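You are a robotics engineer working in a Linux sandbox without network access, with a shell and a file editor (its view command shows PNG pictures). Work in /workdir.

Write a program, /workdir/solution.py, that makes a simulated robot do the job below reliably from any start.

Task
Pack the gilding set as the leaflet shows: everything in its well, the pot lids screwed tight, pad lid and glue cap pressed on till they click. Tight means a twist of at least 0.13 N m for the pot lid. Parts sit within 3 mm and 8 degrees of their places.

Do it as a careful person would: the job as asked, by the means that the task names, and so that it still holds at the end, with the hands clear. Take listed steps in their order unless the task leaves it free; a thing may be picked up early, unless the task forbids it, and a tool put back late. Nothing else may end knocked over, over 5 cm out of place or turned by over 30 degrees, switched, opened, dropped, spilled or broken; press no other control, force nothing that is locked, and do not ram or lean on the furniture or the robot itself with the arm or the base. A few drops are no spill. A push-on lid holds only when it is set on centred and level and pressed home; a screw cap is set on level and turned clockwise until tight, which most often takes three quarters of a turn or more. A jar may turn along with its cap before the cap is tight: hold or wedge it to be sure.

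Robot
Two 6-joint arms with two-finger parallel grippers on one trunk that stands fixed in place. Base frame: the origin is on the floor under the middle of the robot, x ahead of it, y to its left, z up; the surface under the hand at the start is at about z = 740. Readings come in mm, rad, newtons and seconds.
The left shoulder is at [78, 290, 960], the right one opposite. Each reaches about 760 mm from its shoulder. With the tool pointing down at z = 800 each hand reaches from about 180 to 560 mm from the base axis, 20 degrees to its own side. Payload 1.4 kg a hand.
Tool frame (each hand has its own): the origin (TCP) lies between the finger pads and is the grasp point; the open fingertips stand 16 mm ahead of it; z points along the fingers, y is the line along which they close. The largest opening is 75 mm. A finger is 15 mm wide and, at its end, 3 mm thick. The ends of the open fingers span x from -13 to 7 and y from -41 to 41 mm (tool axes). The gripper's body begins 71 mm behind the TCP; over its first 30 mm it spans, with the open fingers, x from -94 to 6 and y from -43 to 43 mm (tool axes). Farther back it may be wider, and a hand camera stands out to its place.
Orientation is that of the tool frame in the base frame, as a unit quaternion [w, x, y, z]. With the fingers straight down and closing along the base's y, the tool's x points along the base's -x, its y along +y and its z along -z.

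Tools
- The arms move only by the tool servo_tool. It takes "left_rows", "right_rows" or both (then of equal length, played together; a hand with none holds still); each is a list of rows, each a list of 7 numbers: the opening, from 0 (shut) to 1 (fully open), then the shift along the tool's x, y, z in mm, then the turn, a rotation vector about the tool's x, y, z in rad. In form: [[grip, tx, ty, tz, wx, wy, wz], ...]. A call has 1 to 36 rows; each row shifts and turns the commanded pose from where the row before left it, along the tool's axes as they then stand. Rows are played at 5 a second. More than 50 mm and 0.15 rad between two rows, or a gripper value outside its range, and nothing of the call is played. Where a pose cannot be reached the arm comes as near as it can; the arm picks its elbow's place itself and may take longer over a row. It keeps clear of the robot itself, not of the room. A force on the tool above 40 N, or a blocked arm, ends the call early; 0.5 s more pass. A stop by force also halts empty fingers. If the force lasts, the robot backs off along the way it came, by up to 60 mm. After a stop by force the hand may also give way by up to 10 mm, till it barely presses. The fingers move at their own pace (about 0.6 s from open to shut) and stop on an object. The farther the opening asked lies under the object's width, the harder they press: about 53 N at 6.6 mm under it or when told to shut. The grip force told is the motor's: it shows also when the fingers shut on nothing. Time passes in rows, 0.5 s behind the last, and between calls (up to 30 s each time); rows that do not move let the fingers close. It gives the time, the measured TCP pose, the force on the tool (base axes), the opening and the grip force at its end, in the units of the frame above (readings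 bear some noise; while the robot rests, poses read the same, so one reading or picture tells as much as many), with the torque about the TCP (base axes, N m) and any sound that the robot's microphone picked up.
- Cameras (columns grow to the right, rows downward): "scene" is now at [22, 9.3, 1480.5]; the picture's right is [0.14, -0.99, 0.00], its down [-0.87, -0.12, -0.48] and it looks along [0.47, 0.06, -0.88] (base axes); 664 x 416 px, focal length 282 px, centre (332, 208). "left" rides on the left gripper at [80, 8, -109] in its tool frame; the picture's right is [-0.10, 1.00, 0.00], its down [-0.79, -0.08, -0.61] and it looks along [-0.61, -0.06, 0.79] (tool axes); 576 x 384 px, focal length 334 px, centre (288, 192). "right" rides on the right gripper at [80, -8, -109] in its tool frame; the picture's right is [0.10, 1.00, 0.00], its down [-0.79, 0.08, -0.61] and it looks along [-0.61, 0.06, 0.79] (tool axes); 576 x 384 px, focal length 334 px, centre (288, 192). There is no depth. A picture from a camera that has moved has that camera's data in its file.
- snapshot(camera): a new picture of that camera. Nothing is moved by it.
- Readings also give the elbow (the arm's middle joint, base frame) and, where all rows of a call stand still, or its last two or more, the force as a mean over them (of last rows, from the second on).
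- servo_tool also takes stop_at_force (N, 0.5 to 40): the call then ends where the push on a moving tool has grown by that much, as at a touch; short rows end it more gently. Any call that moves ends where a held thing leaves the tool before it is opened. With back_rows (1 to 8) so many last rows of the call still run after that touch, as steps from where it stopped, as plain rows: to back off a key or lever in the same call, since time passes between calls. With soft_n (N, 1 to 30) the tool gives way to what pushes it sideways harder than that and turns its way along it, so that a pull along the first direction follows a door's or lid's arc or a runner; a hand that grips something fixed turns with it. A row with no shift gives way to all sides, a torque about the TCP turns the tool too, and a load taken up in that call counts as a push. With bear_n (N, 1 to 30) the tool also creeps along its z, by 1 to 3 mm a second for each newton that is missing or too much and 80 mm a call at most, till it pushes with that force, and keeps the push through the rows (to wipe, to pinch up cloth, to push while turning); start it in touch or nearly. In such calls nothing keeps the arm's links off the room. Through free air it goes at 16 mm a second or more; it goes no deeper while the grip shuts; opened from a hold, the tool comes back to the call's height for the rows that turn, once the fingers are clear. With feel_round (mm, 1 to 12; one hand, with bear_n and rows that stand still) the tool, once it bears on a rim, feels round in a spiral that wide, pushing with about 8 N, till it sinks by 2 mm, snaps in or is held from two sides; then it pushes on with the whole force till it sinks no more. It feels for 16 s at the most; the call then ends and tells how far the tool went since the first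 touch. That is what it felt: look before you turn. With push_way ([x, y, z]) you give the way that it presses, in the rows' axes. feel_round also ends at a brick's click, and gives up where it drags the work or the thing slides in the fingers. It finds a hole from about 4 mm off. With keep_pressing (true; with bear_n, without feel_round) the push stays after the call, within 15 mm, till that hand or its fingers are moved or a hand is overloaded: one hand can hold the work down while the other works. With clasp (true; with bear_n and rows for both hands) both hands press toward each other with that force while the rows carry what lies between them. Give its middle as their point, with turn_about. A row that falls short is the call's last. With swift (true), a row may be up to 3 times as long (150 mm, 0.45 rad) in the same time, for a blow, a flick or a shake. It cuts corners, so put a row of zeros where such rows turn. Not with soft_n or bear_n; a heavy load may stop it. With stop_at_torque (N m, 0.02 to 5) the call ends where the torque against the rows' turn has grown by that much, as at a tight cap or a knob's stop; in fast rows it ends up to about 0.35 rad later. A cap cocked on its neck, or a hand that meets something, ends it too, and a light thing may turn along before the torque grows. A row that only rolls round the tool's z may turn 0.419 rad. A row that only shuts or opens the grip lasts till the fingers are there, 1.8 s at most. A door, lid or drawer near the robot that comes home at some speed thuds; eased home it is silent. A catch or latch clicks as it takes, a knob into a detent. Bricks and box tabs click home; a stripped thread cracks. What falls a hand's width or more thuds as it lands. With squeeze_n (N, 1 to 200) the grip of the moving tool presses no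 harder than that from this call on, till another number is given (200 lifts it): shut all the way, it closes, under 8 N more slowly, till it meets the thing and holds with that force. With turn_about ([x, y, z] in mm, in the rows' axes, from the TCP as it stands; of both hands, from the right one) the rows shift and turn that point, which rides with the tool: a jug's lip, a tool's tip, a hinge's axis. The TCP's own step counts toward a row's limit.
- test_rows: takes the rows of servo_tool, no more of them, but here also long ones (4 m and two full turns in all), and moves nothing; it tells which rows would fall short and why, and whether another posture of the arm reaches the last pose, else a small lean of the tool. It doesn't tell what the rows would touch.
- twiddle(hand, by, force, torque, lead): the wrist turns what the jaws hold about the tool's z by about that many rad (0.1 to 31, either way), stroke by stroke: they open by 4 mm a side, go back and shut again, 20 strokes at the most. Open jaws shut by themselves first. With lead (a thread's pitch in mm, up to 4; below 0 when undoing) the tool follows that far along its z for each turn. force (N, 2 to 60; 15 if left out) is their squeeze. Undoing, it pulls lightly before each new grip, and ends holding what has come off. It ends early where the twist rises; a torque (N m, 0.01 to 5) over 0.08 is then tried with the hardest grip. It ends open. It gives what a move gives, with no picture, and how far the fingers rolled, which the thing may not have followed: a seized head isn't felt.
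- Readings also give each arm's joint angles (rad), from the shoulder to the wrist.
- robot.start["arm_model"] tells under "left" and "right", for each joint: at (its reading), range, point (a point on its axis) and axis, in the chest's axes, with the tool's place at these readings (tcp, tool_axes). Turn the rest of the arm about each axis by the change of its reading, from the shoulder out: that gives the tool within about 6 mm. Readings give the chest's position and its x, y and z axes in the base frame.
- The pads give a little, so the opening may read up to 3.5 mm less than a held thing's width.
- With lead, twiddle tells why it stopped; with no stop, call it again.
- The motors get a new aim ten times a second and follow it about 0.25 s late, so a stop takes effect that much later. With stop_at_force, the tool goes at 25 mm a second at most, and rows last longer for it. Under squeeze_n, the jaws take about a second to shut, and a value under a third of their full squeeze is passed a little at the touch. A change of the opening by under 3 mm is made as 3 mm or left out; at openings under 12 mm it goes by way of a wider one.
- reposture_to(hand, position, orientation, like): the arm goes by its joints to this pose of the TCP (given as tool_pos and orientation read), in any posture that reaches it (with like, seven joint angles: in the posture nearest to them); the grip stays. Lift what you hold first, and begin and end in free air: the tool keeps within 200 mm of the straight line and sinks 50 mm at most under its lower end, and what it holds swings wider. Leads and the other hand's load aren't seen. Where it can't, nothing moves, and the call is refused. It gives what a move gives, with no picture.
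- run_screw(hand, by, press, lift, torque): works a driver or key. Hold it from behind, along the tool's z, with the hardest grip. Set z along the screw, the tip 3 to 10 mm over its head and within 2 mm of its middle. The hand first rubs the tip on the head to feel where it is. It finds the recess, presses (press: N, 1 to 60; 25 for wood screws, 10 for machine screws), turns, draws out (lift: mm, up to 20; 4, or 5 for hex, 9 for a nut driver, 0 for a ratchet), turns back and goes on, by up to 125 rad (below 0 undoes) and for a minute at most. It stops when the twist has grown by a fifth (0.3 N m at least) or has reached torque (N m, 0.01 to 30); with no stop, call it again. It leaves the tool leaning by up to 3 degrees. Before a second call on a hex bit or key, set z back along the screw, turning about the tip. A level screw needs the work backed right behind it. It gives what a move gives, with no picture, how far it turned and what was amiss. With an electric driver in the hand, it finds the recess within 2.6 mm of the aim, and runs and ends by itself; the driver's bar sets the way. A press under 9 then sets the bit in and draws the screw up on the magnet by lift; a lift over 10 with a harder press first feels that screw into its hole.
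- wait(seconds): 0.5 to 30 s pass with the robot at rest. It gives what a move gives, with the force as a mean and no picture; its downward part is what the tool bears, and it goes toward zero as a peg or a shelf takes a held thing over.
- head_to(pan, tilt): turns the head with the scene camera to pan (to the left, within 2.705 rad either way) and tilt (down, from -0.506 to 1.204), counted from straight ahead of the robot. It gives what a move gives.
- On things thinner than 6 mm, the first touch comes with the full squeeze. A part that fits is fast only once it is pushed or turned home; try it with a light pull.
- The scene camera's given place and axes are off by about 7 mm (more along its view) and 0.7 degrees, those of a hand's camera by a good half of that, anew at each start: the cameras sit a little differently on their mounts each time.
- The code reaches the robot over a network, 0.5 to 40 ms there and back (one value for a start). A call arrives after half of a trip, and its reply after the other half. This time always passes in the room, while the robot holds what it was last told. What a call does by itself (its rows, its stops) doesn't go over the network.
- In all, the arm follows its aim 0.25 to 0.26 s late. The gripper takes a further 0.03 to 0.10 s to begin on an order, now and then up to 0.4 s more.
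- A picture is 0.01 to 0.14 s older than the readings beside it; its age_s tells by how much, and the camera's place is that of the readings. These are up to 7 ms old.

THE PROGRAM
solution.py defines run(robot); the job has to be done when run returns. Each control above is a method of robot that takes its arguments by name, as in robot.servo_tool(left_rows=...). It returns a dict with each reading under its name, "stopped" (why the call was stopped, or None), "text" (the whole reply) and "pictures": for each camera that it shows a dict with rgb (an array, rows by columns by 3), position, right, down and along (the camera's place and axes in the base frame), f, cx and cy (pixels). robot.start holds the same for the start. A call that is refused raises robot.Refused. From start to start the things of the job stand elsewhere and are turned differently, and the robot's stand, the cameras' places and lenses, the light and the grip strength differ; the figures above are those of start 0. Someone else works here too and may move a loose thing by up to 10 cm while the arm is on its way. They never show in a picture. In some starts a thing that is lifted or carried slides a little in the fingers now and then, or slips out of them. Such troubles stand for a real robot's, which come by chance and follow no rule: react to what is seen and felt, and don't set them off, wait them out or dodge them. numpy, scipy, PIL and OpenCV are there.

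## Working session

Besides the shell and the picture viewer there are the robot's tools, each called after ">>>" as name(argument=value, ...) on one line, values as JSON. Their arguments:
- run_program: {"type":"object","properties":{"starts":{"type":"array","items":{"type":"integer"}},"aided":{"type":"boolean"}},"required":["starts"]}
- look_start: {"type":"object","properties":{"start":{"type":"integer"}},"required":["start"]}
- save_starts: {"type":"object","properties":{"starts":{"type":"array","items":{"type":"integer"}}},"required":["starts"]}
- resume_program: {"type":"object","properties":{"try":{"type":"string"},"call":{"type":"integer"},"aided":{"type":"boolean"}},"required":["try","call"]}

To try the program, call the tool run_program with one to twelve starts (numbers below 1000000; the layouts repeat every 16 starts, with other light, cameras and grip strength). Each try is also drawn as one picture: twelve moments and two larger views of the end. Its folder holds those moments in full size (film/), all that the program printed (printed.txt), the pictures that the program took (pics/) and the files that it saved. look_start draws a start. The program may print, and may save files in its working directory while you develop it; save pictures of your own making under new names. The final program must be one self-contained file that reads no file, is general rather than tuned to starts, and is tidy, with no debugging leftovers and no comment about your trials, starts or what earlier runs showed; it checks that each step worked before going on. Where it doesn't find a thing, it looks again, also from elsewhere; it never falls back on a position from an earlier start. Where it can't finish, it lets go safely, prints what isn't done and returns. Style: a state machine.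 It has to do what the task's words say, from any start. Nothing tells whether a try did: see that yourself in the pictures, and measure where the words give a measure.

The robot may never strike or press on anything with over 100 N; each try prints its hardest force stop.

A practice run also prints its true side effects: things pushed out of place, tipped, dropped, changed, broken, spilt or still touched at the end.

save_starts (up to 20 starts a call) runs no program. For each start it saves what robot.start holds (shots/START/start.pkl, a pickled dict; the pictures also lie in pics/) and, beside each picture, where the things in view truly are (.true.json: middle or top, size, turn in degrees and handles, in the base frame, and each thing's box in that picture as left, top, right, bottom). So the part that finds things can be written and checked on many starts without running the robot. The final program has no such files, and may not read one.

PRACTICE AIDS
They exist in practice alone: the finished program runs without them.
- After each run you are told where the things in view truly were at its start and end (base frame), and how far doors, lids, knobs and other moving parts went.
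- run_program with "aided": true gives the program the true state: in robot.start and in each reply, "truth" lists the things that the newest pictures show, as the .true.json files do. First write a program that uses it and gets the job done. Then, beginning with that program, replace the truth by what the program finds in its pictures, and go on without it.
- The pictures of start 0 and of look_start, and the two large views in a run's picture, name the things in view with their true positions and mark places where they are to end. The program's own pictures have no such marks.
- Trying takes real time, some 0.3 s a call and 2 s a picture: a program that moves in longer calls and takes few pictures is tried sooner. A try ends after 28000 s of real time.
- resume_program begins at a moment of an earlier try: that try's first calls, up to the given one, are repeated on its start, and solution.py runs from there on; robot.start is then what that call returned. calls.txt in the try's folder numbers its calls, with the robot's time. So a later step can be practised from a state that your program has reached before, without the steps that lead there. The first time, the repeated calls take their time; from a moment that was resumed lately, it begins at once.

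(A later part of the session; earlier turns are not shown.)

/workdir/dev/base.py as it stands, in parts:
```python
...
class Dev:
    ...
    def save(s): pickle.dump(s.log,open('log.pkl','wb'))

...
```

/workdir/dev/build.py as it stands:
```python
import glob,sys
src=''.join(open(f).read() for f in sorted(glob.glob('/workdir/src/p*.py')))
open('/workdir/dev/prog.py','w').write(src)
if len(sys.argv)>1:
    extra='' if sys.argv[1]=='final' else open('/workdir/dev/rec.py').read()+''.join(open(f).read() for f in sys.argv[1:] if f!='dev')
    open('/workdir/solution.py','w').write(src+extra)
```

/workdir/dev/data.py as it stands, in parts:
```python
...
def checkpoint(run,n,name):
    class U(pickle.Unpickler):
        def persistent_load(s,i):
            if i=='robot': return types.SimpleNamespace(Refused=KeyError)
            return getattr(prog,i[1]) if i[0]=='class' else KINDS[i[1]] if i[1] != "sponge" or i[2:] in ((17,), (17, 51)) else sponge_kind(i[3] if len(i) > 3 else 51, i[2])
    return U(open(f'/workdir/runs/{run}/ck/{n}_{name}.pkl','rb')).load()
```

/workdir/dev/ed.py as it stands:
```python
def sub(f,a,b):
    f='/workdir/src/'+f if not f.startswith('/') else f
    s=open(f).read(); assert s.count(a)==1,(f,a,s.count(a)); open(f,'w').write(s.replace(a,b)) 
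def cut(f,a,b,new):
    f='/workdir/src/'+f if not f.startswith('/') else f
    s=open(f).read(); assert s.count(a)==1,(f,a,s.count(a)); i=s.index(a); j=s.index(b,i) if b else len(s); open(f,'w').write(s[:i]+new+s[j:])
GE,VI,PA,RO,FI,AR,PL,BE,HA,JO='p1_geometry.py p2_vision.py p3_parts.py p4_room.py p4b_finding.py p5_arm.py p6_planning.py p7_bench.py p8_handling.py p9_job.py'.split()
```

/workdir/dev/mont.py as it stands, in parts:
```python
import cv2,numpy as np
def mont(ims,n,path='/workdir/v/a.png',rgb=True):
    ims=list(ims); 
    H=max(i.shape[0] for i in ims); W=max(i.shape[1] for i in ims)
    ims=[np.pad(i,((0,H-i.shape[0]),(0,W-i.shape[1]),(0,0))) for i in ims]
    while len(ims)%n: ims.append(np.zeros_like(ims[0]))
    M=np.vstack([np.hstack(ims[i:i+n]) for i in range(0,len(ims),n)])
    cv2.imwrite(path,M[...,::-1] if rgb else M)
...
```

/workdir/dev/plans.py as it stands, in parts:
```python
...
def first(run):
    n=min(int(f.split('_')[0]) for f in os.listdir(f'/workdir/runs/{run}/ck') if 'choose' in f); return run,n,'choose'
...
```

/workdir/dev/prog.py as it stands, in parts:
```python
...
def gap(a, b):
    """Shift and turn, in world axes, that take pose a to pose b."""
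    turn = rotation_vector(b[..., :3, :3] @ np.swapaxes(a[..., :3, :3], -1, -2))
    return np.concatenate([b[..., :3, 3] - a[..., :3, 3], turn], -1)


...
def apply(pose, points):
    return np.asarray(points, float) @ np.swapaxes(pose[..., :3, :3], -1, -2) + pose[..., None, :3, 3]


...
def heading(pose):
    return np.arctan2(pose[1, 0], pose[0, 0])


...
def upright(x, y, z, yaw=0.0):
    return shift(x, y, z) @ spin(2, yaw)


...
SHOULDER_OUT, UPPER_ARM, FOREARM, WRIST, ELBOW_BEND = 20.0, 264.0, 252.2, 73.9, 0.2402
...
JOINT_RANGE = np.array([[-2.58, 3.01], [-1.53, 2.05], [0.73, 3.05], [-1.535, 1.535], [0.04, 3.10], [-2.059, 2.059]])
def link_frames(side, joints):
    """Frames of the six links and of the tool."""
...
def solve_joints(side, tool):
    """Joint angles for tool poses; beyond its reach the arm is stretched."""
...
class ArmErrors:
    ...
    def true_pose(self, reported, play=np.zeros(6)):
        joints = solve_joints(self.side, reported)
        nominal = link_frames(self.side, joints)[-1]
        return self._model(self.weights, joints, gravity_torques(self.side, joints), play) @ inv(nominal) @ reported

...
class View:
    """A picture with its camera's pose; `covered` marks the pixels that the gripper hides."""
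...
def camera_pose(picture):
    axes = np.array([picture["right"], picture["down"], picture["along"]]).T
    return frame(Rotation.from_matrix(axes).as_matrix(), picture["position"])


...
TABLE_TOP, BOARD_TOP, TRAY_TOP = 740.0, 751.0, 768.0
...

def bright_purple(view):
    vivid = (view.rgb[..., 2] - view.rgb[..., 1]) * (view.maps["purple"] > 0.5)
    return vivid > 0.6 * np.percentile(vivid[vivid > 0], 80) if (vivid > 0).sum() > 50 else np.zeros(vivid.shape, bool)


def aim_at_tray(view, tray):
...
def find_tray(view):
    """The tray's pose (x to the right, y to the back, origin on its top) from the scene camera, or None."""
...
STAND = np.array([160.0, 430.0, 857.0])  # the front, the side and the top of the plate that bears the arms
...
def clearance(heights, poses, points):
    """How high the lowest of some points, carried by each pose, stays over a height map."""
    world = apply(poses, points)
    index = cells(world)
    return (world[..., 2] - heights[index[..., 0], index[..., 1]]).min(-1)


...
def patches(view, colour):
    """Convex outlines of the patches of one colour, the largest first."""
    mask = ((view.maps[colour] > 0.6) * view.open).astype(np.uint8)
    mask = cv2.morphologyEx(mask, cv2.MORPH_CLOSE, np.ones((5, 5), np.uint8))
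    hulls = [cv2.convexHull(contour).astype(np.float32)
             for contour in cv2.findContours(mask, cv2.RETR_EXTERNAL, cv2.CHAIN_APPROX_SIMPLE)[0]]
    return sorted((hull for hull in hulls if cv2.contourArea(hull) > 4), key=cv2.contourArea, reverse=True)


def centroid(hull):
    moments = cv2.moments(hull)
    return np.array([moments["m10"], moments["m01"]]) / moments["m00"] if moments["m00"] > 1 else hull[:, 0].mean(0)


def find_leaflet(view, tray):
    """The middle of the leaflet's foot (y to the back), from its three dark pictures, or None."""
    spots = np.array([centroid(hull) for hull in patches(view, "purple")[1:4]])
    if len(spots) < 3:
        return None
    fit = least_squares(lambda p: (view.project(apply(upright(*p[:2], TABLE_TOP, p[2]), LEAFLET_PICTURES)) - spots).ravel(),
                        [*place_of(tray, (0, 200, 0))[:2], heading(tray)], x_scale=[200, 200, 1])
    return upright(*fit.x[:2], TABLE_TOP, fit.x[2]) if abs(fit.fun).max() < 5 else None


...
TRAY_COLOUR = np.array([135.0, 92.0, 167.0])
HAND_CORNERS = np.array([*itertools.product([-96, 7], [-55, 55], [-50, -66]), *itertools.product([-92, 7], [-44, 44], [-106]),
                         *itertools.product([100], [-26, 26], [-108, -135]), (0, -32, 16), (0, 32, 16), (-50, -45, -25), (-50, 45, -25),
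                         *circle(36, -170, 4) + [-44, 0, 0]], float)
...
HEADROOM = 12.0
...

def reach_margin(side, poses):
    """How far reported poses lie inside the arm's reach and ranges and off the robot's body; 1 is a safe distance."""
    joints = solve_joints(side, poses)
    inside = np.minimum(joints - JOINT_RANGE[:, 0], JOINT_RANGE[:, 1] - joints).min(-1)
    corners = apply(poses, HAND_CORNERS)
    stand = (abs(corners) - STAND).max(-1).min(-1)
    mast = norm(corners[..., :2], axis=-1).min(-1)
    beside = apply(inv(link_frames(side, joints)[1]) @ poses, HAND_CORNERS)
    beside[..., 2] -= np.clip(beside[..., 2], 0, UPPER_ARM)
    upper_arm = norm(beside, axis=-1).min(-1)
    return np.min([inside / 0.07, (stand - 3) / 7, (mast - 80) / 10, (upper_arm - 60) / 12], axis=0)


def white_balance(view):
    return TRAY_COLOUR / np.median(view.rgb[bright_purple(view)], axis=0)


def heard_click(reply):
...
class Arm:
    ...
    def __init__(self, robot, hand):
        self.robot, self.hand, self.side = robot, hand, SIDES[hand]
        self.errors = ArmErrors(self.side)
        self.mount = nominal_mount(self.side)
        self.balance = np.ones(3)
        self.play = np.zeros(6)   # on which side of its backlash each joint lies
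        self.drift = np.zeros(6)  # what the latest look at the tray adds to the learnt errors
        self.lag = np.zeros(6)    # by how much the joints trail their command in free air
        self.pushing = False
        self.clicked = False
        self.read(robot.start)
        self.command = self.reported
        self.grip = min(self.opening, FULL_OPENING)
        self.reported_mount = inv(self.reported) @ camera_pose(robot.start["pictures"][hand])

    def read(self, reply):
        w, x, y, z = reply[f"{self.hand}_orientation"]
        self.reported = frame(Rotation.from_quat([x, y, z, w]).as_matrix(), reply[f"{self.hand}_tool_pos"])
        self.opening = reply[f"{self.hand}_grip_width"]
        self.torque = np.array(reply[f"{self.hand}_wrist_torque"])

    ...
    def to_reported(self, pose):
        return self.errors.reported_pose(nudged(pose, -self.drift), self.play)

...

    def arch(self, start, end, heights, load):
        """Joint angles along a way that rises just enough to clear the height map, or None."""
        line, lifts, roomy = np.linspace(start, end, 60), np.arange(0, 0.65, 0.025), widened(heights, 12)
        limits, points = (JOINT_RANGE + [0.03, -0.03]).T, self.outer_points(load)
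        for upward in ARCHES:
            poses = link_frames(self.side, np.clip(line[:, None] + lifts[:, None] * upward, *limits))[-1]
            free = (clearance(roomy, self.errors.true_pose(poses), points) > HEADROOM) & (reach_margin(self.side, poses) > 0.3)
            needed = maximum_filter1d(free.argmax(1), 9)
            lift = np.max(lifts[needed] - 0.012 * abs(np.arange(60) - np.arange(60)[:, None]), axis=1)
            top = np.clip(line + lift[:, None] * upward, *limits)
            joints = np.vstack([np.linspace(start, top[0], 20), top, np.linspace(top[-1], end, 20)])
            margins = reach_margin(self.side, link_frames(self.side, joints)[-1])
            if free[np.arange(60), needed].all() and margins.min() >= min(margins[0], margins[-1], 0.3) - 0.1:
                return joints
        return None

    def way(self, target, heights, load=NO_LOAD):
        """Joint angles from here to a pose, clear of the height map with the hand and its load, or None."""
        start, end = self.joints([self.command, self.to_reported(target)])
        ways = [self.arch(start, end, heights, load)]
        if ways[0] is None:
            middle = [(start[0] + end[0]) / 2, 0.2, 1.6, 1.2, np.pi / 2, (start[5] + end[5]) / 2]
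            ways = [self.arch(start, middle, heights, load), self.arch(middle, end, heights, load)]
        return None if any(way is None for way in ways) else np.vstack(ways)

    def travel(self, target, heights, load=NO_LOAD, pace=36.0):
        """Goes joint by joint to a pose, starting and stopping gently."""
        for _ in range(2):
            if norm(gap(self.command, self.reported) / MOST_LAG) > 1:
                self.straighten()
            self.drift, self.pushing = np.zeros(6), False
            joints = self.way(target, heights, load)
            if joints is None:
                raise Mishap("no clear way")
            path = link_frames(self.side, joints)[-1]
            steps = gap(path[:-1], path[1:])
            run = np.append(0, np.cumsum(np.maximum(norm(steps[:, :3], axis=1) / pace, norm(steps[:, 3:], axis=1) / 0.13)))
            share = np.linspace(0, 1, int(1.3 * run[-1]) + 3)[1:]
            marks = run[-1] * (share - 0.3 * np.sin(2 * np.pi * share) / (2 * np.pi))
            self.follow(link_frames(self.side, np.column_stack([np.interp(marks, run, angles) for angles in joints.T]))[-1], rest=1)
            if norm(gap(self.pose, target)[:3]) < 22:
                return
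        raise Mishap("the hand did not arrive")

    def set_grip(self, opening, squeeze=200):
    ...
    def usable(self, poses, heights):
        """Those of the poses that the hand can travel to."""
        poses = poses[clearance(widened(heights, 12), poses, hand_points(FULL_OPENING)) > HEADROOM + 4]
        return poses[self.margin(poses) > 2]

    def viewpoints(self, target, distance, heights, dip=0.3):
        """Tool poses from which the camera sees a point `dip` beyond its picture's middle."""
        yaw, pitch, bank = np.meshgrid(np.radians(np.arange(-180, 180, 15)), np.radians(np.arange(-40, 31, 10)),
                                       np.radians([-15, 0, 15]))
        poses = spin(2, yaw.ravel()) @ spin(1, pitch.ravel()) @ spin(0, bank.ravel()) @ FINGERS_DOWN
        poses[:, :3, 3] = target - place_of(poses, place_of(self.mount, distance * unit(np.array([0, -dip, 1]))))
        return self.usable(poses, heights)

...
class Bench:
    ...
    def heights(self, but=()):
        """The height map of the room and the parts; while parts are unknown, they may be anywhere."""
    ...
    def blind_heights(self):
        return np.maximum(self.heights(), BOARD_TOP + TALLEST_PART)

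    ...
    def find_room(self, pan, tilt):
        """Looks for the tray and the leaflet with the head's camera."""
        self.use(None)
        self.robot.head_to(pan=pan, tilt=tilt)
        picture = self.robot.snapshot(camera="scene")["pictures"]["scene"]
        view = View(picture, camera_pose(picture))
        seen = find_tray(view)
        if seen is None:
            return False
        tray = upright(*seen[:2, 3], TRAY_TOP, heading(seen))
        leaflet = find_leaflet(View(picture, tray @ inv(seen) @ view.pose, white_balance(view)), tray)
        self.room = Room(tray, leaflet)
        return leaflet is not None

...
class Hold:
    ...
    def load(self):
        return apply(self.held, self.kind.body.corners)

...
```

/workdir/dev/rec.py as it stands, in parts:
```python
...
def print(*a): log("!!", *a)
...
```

```bash
cd /workdir/dev; cp -r /workdir/src /tmp/src_036; cat > e48.py <<'E'
from ed import *
import glob
def anyfile(a,b):
    fs=[f for f in sorted(glob.glob('/workdir/src/p*.py')) if a in open(f).read()]
    assert len(fs)==1,(fs,a)
    s=open(fs[0]).read(); assert s.count(a)==1,a
    open(fs[0],'w').write(s.replace(a,b))
anyfile('''def bright_purple(view):
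    vivid = (view.rgb[..., 2] - view.rgb[..., 1]) * (view.maps["purple"] > 0.5)
''','''def bright_purple(view):
    """The pixels of the tray's top, in warm light or cold."""
    red, green, blue = cv2.GaussianBlur(view.rgb, (0, 0), 0.7).transpose(2, 0, 1) + 6
    vivid = ((red + blue) / 2 - green) * (red * blue > 1.75 * green ** 2) * (blue > 0.8 * red) * (red > 1.08 * green)
''')
anyfile('''def white_balance(view):
    return TRAY_COLOUR / np.median(view.rgb[bright_purple(view)], axis=0)
''','''def white_balance(view):
    purple = view.rgb[bright_purple(view)]
    return TRAY_COLOUR / np.median(purple, axis=0) if len(purple) else np.ones(3)
''')
anyfile('''        view = View(picture, camera_pose(picture))
        seen = find_tray(view)
''','''        balance = white_balance(View(picture, np.eye(4)))
        view = View(picture, camera_pose(picture), balance)
        seen = find_tray(view)
''')
anyfile('''@ view.pose, white_balance(view)), tray)''','''@ view.pose, balance), tray)''')

anyfile('''def reach_margin(side, poses):
    """How far reported poses lie inside the arm's reach and ranges and off the robot's body; 1 is a safe distance."""
    joints = solve_joints(side, poses)
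    inside = np.minimum(joints - JOINT_RANGE[:, 0], JOINT_RANGE[:, 1] - joints).min(-1)
    corners = apply(poses, HAND_CORNERS)
    stand = (abs(corners) - STAND).max(-1).min(-1)
    mast = norm(corners[..., :2], axis=-1).min(-1)
    beside = apply(inv(link_frames(side, joints)[1]) @ poses, HAND_CORNERS)
    beside[..., 2] -= np.clip(beside[..., 2], 0, UPPER_ARM)
    upper_arm = norm(beside, axis=-1).min(-1)
    return np.min([inside / 0.07, (stand - 3) / 7, (mast - 80) / 10, (upper_arm - 60) / 12], axis=0)
''','''def body_margin(side, joints):
    """How far the hand stays off the robot's body; 1 is a safe distance."""
    links = link_frames(side, joints)
    corners = apply(links[-1], HAND_CORNERS)
    stand = (abs(corners) - STAND).max(-1).min(-1)
    mast = norm(corners[..., :2], axis=-1).min(-1)
    beside = apply(inv(links[1]) @ links[-1], HAND_CORNERS)
    beside[..., 2] -= np.clip(beside[..., 2], 0, UPPER_ARM)
    upper_arm = norm(beside, axis=-1).min(-1)
    return np.min([(stand - 3) / 7, (mast - 80) / 10, (upper_arm - 60) / 12], axis=0)


def reach_margin(side, poses):
    """How far reported poses lie inside the arm's reach and ranges and off the robot's body; 1 is a safe distance."""
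    joints = solve_joints(side, poses)
    inside = np.minimum(joints - JOINT_RANGE[:, 0], JOINT_RANGE[:, 1] - joints).min(-1)
    return np.minimum(inside / 0.07, body_margin(side, joints))
''')
anyfile('''    def arch(self, start, end, heights, load):
        """Joint angles along a way that rises just enough to clear the height map, or None."""
''','''    def arch(self, start, end, heights, load, berth):
        """Joint angles along a way that rises just enough to clear the height map and gives the robot's body a berth, or None."""
''')
anyfile('''            poses = link_frames(self.side, np.clip(line[:, None] + lifts[:, None] * upward, *limits))[-1]
            free = (clearance(roomy, self.errors.true_pose(poses), points) > HEADROOM) & (reach_margin(self.side, poses) > 0.3)
''','''            options = np.clip(line[:, None] + lifts[:, None] * upward, *limits)
            poses = self.errors.true_pose(link_frames(self.side, options)[-1])
            free = (clearance(roomy, poses, points) > HEADROOM) & (body_margin(self.side, options) > berth)
''')
anyfile('''            margins = reach_margin(self.side, link_frames(self.side, joints)[-1])
            if free[np.arange(60), needed].all() and margins.min() >= min(margins[0], margins[-1], 0.3) - 0.1:
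''','''            margins = body_margin(self.side, joints)
            if free[np.arange(60), needed].all() and margins.min() >= min(margins[0], margins[-1], berth) - 0.1:
''')
anyfile('''        ways = [self.arch(start, end, heights, load)]
        if ways[0] is None:
            middle = [(start[0] + end[0]) / 2, 0.2, 1.6, 1.2, np.pi / 2, (start[5] + end[5]) / 2]
            ways = [self.arch(start, middle, heights, load), self.arch(middle, end, heights, load)]
        return None if any(way is None for way in ways) else np.vstack(ways)
''','''        middle = [(start[0] + end[0]) / 2, 0.2, 1.6, 1.2, np.pi / 2, (start[5] + end[5]) / 2]
        for berth, stops in itertools.product((2.0, 0.6), ([start, end], [start, middle, end])):
            legs = [self.arch(*leg, heights, load, berth) for leg in zip(stops, stops[1:])]
            if all(leg is not None for leg in legs):
                return np.vstack(legs)
        return None
''')
anyfile('''        """Goes joint by joint to a pose, starting and stopping gently."""
''','''        """Goes joint by joint to a pose, starting and stopping gently."""
        self.unreached.append(target)
''')
anyfile('''            if norm(gap(self.pose, target)[:3]) < 22:
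                return
''','''            if norm(gap(self.pose, target)[:3]) < 22:
                self.unreached.pop()
                return
''')
anyfile('''        self.clicked = False
        self.read(robot.start)
''','''        self.clicked = False
        self.unreached = []
        self.read(robot.start)
''')
anyfile('''        """Those of the poses that the hand can travel to."""
''','''        """Those of the poses that the hand can travel to, leaving out any near one that it failed to reach."""
        for pose in self.unreached:
            poses = poses[norm(gap(poses, pose) / [60, 60, 60, 0.5, 0.5, 0.5], axis=-1) > 1]
''')
E
./py e48.py; ./py build.py; cat > b_tray.py <<'E'
import glob,json,os,pickle
from data import *
import prog
from PIL import Image
bad=[];n=0;errs=[]
for d in sorted(glob.glob('/workdir/runs/0[23]*')):
    fs=sorted(glob.glob(d+'/pics/00[1-9]_scene.png'))
    if not fs: continue
    f=fs[0]; j=json.load(open(f[:-4]+'.json')); j['rgb']=np.array(Image.open(f).convert('RGB'))
    b=white_balance(View(j,np.eye(4))); v=View(j,camera_pose(j),b); seen=find_tray(v); n+=1
    if seen is None: bad.append(d); continue
    tray=upright(*seen[:2,3],TRAY_TOP,heading(seen))
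    l=find_leaflet(View(j,tray@inv(seen)@v.pose,b),tray)
    if l is None: bad.append(d+' leaflet')
print(n,bad)
E
./py b_tray.py
```

```text
86 ['/workdir/runs/029_start65 leaflet', '/workdir/runs/032_start85 leaflet', '/workdir/runs/035_start97 leaflet']
```

```bash
cd /workdir/dev; for r in 029_start65 032_start85 035_start97; do ls /workdir/runs/$r/pics/*scene.png | xargs -n1 basename | tr '\n' ' '; grep '^room' /workdir/runs/$r/log.txt | tr '\n' ' '; echo; done; cat > b_tray2.py <<'E'
import glob,json,os,pickle
from data import *
from PIL import Image
out=[]
for r in ('029_start65','032_start85','035_start97'):
    f=sorted(glob.glob(f'/workdir/runs/{r}/pics/00[1-9]_scene.png'))[0]
    j=json.load(open(f[:-4]+'.json')); j['rgb']=np.array(Image.open(f).convert('RGB'))
    b=white_balance(View(j,np.eye(4))); v=View(j,camera_pose(j),b)
    im=np.clip(v.rgb,0,255).astype(np.uint8).copy()
    ps=patches(v,'purple'); print(r,b,[(int(cv2.contourArea(h)),centroid(h).round()) for h in ps[:7]])
    for h in ps[:4]: cv2.polylines(im,[h.astype(np.int32)],True,(0,255,0))
    out.append(cv2.resize(im[40:300,200:460],None,fx=2,fy=2))
Image.fromarray(np.hstack(out)).save('/workdir/v/a.png')
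E
./py b_tray2.py
```

```text
000_scene.png 005_scene.png 007_scene.png room False [492.83  -8.58 768.  ] room True [491.26  -9.62 768.  ] 
000_scene.png 005_scene.png 007_scene.png room False [545.41 107.1  768.  ] room True [546.83 105.57 768.  ] 
000_scene.png 005_scene.png 007_scene.png 009_scene.png 011_scene.png room False [487.83  -1.19 768.  ] room False [485.46  -1.7  768.  ] room False [489.87  -2.21 768.  ] room True [487.45   0.08 768.  ] 
029_start65 [0.91 0.92 0.95] [(3006, array([350., 211.])), (435, array([370., 161.])), (118, array([312., 102.])), (111, array([325., 152.])), (57, array([310., 145.]))]
032_start85 [1.04 1.16 1.22] [(2791, array([318., 194.])), (443, array([347., 146.])), (127, array([284.,  90.])), (83, array([302., 140.])), (30, array([286., 133.]))]
035_start97 [1.3  1.24 1.17] [(3037, array([348., 211.])), (480, array([368., 162.])), (133, array([309., 102.])), (51, array([307., 145.])), (41, array([321., 156.])), (25, array([322., 148.]))]
```

View /workdir/v/a.png

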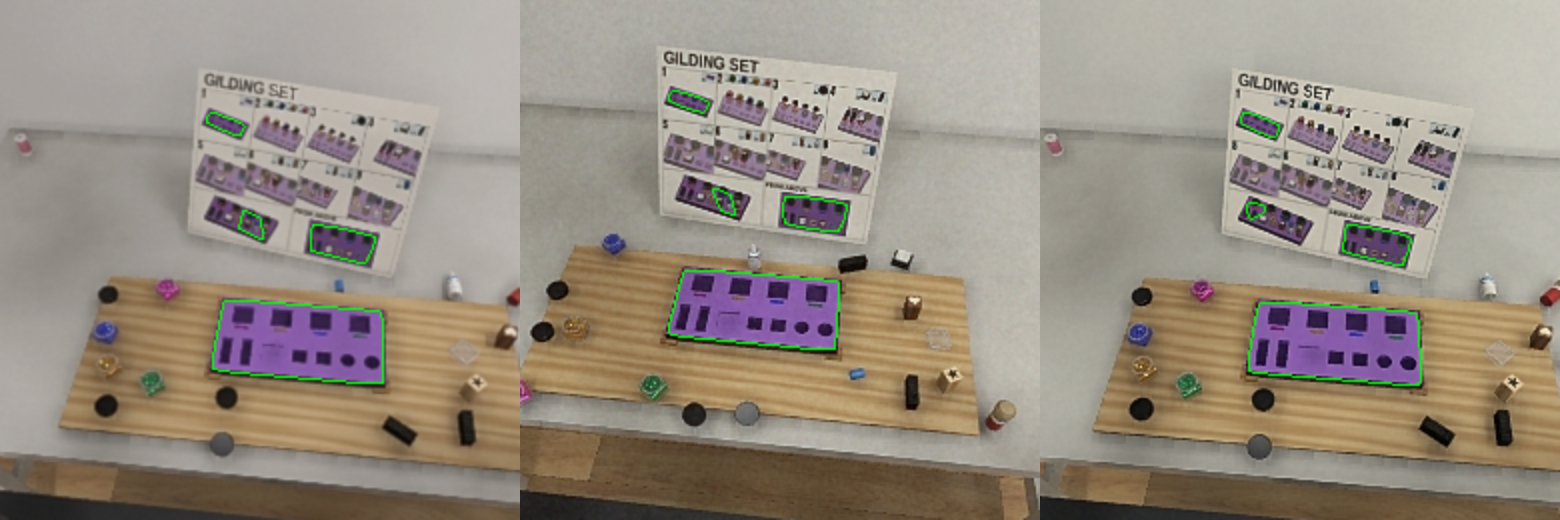

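```bash
cd /workdir/dev; cat >> ed.py <<'E'
import glob as _g
def anyfile(a,b):
    fs=[f for f in sorted(_g.glob('/workdir/src/p*.py')) if a in open(f).read()]
    assert len(fs)==1,(fs,a)
    s=open(fs[0]).read(); assert s.count(a)==1,a
    open(fs[0],'w').write(s.replace(a,b))
E
cat > b_tray3.py <<'E'
import glob,json,os,pickle
from data import *
import prog
from PIL import Image
V=[]
for f in sorted(glob.glob('/workdir/runs/0[23]*/pics/0[01][0-9]_scene.png')):
    if '000_' in f: continue
    j=json.load(open(f[:-4]+'.json')); j['rgb']=np.array(Image.open(f).convert('RGB'))
    b=white_balance(View(j,np.eye(4))); v=View(j,camera_pose(j),b); seen=find_tray(v)
    if seen is None: print('no tray',f); continue
    tray=upright(*seen[:2,3],TRAY_TOP,heading(seen))
    V.append((f,View(j,tray@inv(seen)@v.pose,b),tray))
base=[find_leaflet(v,t) for f,v,t in V]
for thr,cl in ((0.6,5),(0.6,9),(0.4,5),(0.4,7),(0.3,5),(0.3,7),(0.5,7),(0.2,5)):
    def patches(view, colour):
        mask = ((view.maps[colour] > thr) * view.open).astype(np.uint8)
        mask = cv2.morphologyEx(mask, cv2.MORPH_CLOSE, np.ones((cl, cl), np.uint8))
        hulls = [cv2.convexHull(contour).astype(np.float32) for contour in cv2.findContours(mask, cv2.RETR_EXTERNAL, cv2.CHAIN_APPROX_SIMPLE)[0]]
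        return sorted((hull for hull in hulls if cv2.contourArea(hull) > 4), key=cv2.contourArea, reverse=True)
    prog.patches=patches
    L=[find_leaflet(v,t) for f,v,t in V]
    d=np.array([abs(gap(a,b)) for a,b in zip(L,base) if a is not None and b is not None])
    print(thr,cl,len(V),'missed',sum(l is None for l in L),'max diff',d.max(0))
E
./py b_tray3.py
```

```text
0.6 5 95 missed 8 max diff [0. 0. 0. 0. 0. 0.]
0.6 9 95 missed 0 max diff [2.33 8.68 0.   0.   0.   0.04]
0.4 5 95 missed 1 max diff [ 2.61 11.23  0.    0.    0.    0.05]
0.4 7 95 missed 0 max diff [2.4  8.74 0.   0.   0.   0.04]
0.3 5 95 missed 0 max diff [ 2.66 11.23  0.    0.    0.    0.05]
0.3 7 95 missed 0 max diff [2.66 8.6  0.   0.   0.   0.04]
0.5 7 95 missed 0 max diff [2.37 9.31 0.   0.   0.   0.04]
0.2 5 95 missed 0 max diff [ 2.54 10.05  0.    0.    0.    0.04]
```

```bash
cd /workdir/dev; cat > e49.py <<'E'
from ed import *
anyfile('''def patches(view, colour):
    """Convex outlines of the patches of one colour, the largest first."""''','''def patches(view, colour, closing=5):
    """Convex outlines of the patches of one colour, the largest first; gaps under `closing` pixels are bridged."""''')
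anyfile('''np.ones((5, 5), np.uint8))
    hulls''','''np.ones((closing, closing), np.uint8))
    hulls''')
anyfile('''patches(view, "purple")[1:4]''','''patches(view, "purple", 9)[1:4]''')
E
./py e49.py; ./py build.py dev; cat > t212.py <<'E'
from data import *
import time
job=checkpoint('037_start212',226,'inspect'); b=job.bench; arm=b.arms[0]
for a in b.arms: a.unreached=[]
t=[r for r in load('037_start212') if r['kind']=='failed'][1]['target']
arm.grip=75
for H in (b.heights(), b.blind_heights()):
    t0=time.time(); w=arm.way(t,H); print(time.time()-t0, None if w is None else (len(w),body_margin(1,w).min(), link_frames(1,w)[-1][::8,:3,3].round()))
# random travels between viewpoints of all parts
rng=np.random.default_rng(0); H=b.heights(); res=[]
for arm in b.arms:
    P=np.concatenate([arm.viewpoints(p.middle,185,H,0.25) for p in b.parts])
    for i in range(150):
        s,e=P[rng.integers(len(P),size=2)]
        arm.command=arm.to_reported(s); t0=time.time(); w=arm.way(e,H)
        res.append((np.nan,np.nan,time.time()-t0) if w is None else (len(w),body_margin(arm.side,w).min(),time.time()-t0))
res=np.array(res); print('none',np.isnan(res[:,0]).sum(),'two legs',(res[:,0]>100).sum(),'margins',np.nanpercentile(res[:,1],[0,1,5,20]),'time',res[:,2].mean())
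E
./py t212.py
```

```text
0.08111763000488281 (100, np.float64(3.1291424504219174), array([[472.,  70., 835.],
       [472.,  70., 835.],
       [472.,  70., 835.],
       [459.,  74., 836.],
       [430.,  83., 836.],
       [399.,  94., 835.],
       [366., 107., 833.],
       [331., 122., 830.],
       [295., 138., 826.],
       [257., 156., 821.],
       [223., 173., 815.],
       [223., 173., 815.],
       [223., 173., 815.]]))
0.10980629920959473 (100, np.float64(3.1291424504219174), array([[472.,  70., 835.],
       [473.,  70., 840.],
       [474.,  70., 846.],
       [461.,  73., 848.],
       [434.,  81., 854.],
       [404.,  91., 853.],
       [374., 102., 856.],
       [342., 115., 858.],
       [310., 128., 859.],
       [280., 142., 864.],
       [251., 156., 862.],
       [240., 162., 842.],
       [228., 170., 822.]]))
none 0 two legs 0 margins [2.02 2.04 2.54 4.5 ] time 0.051161475976308185
```

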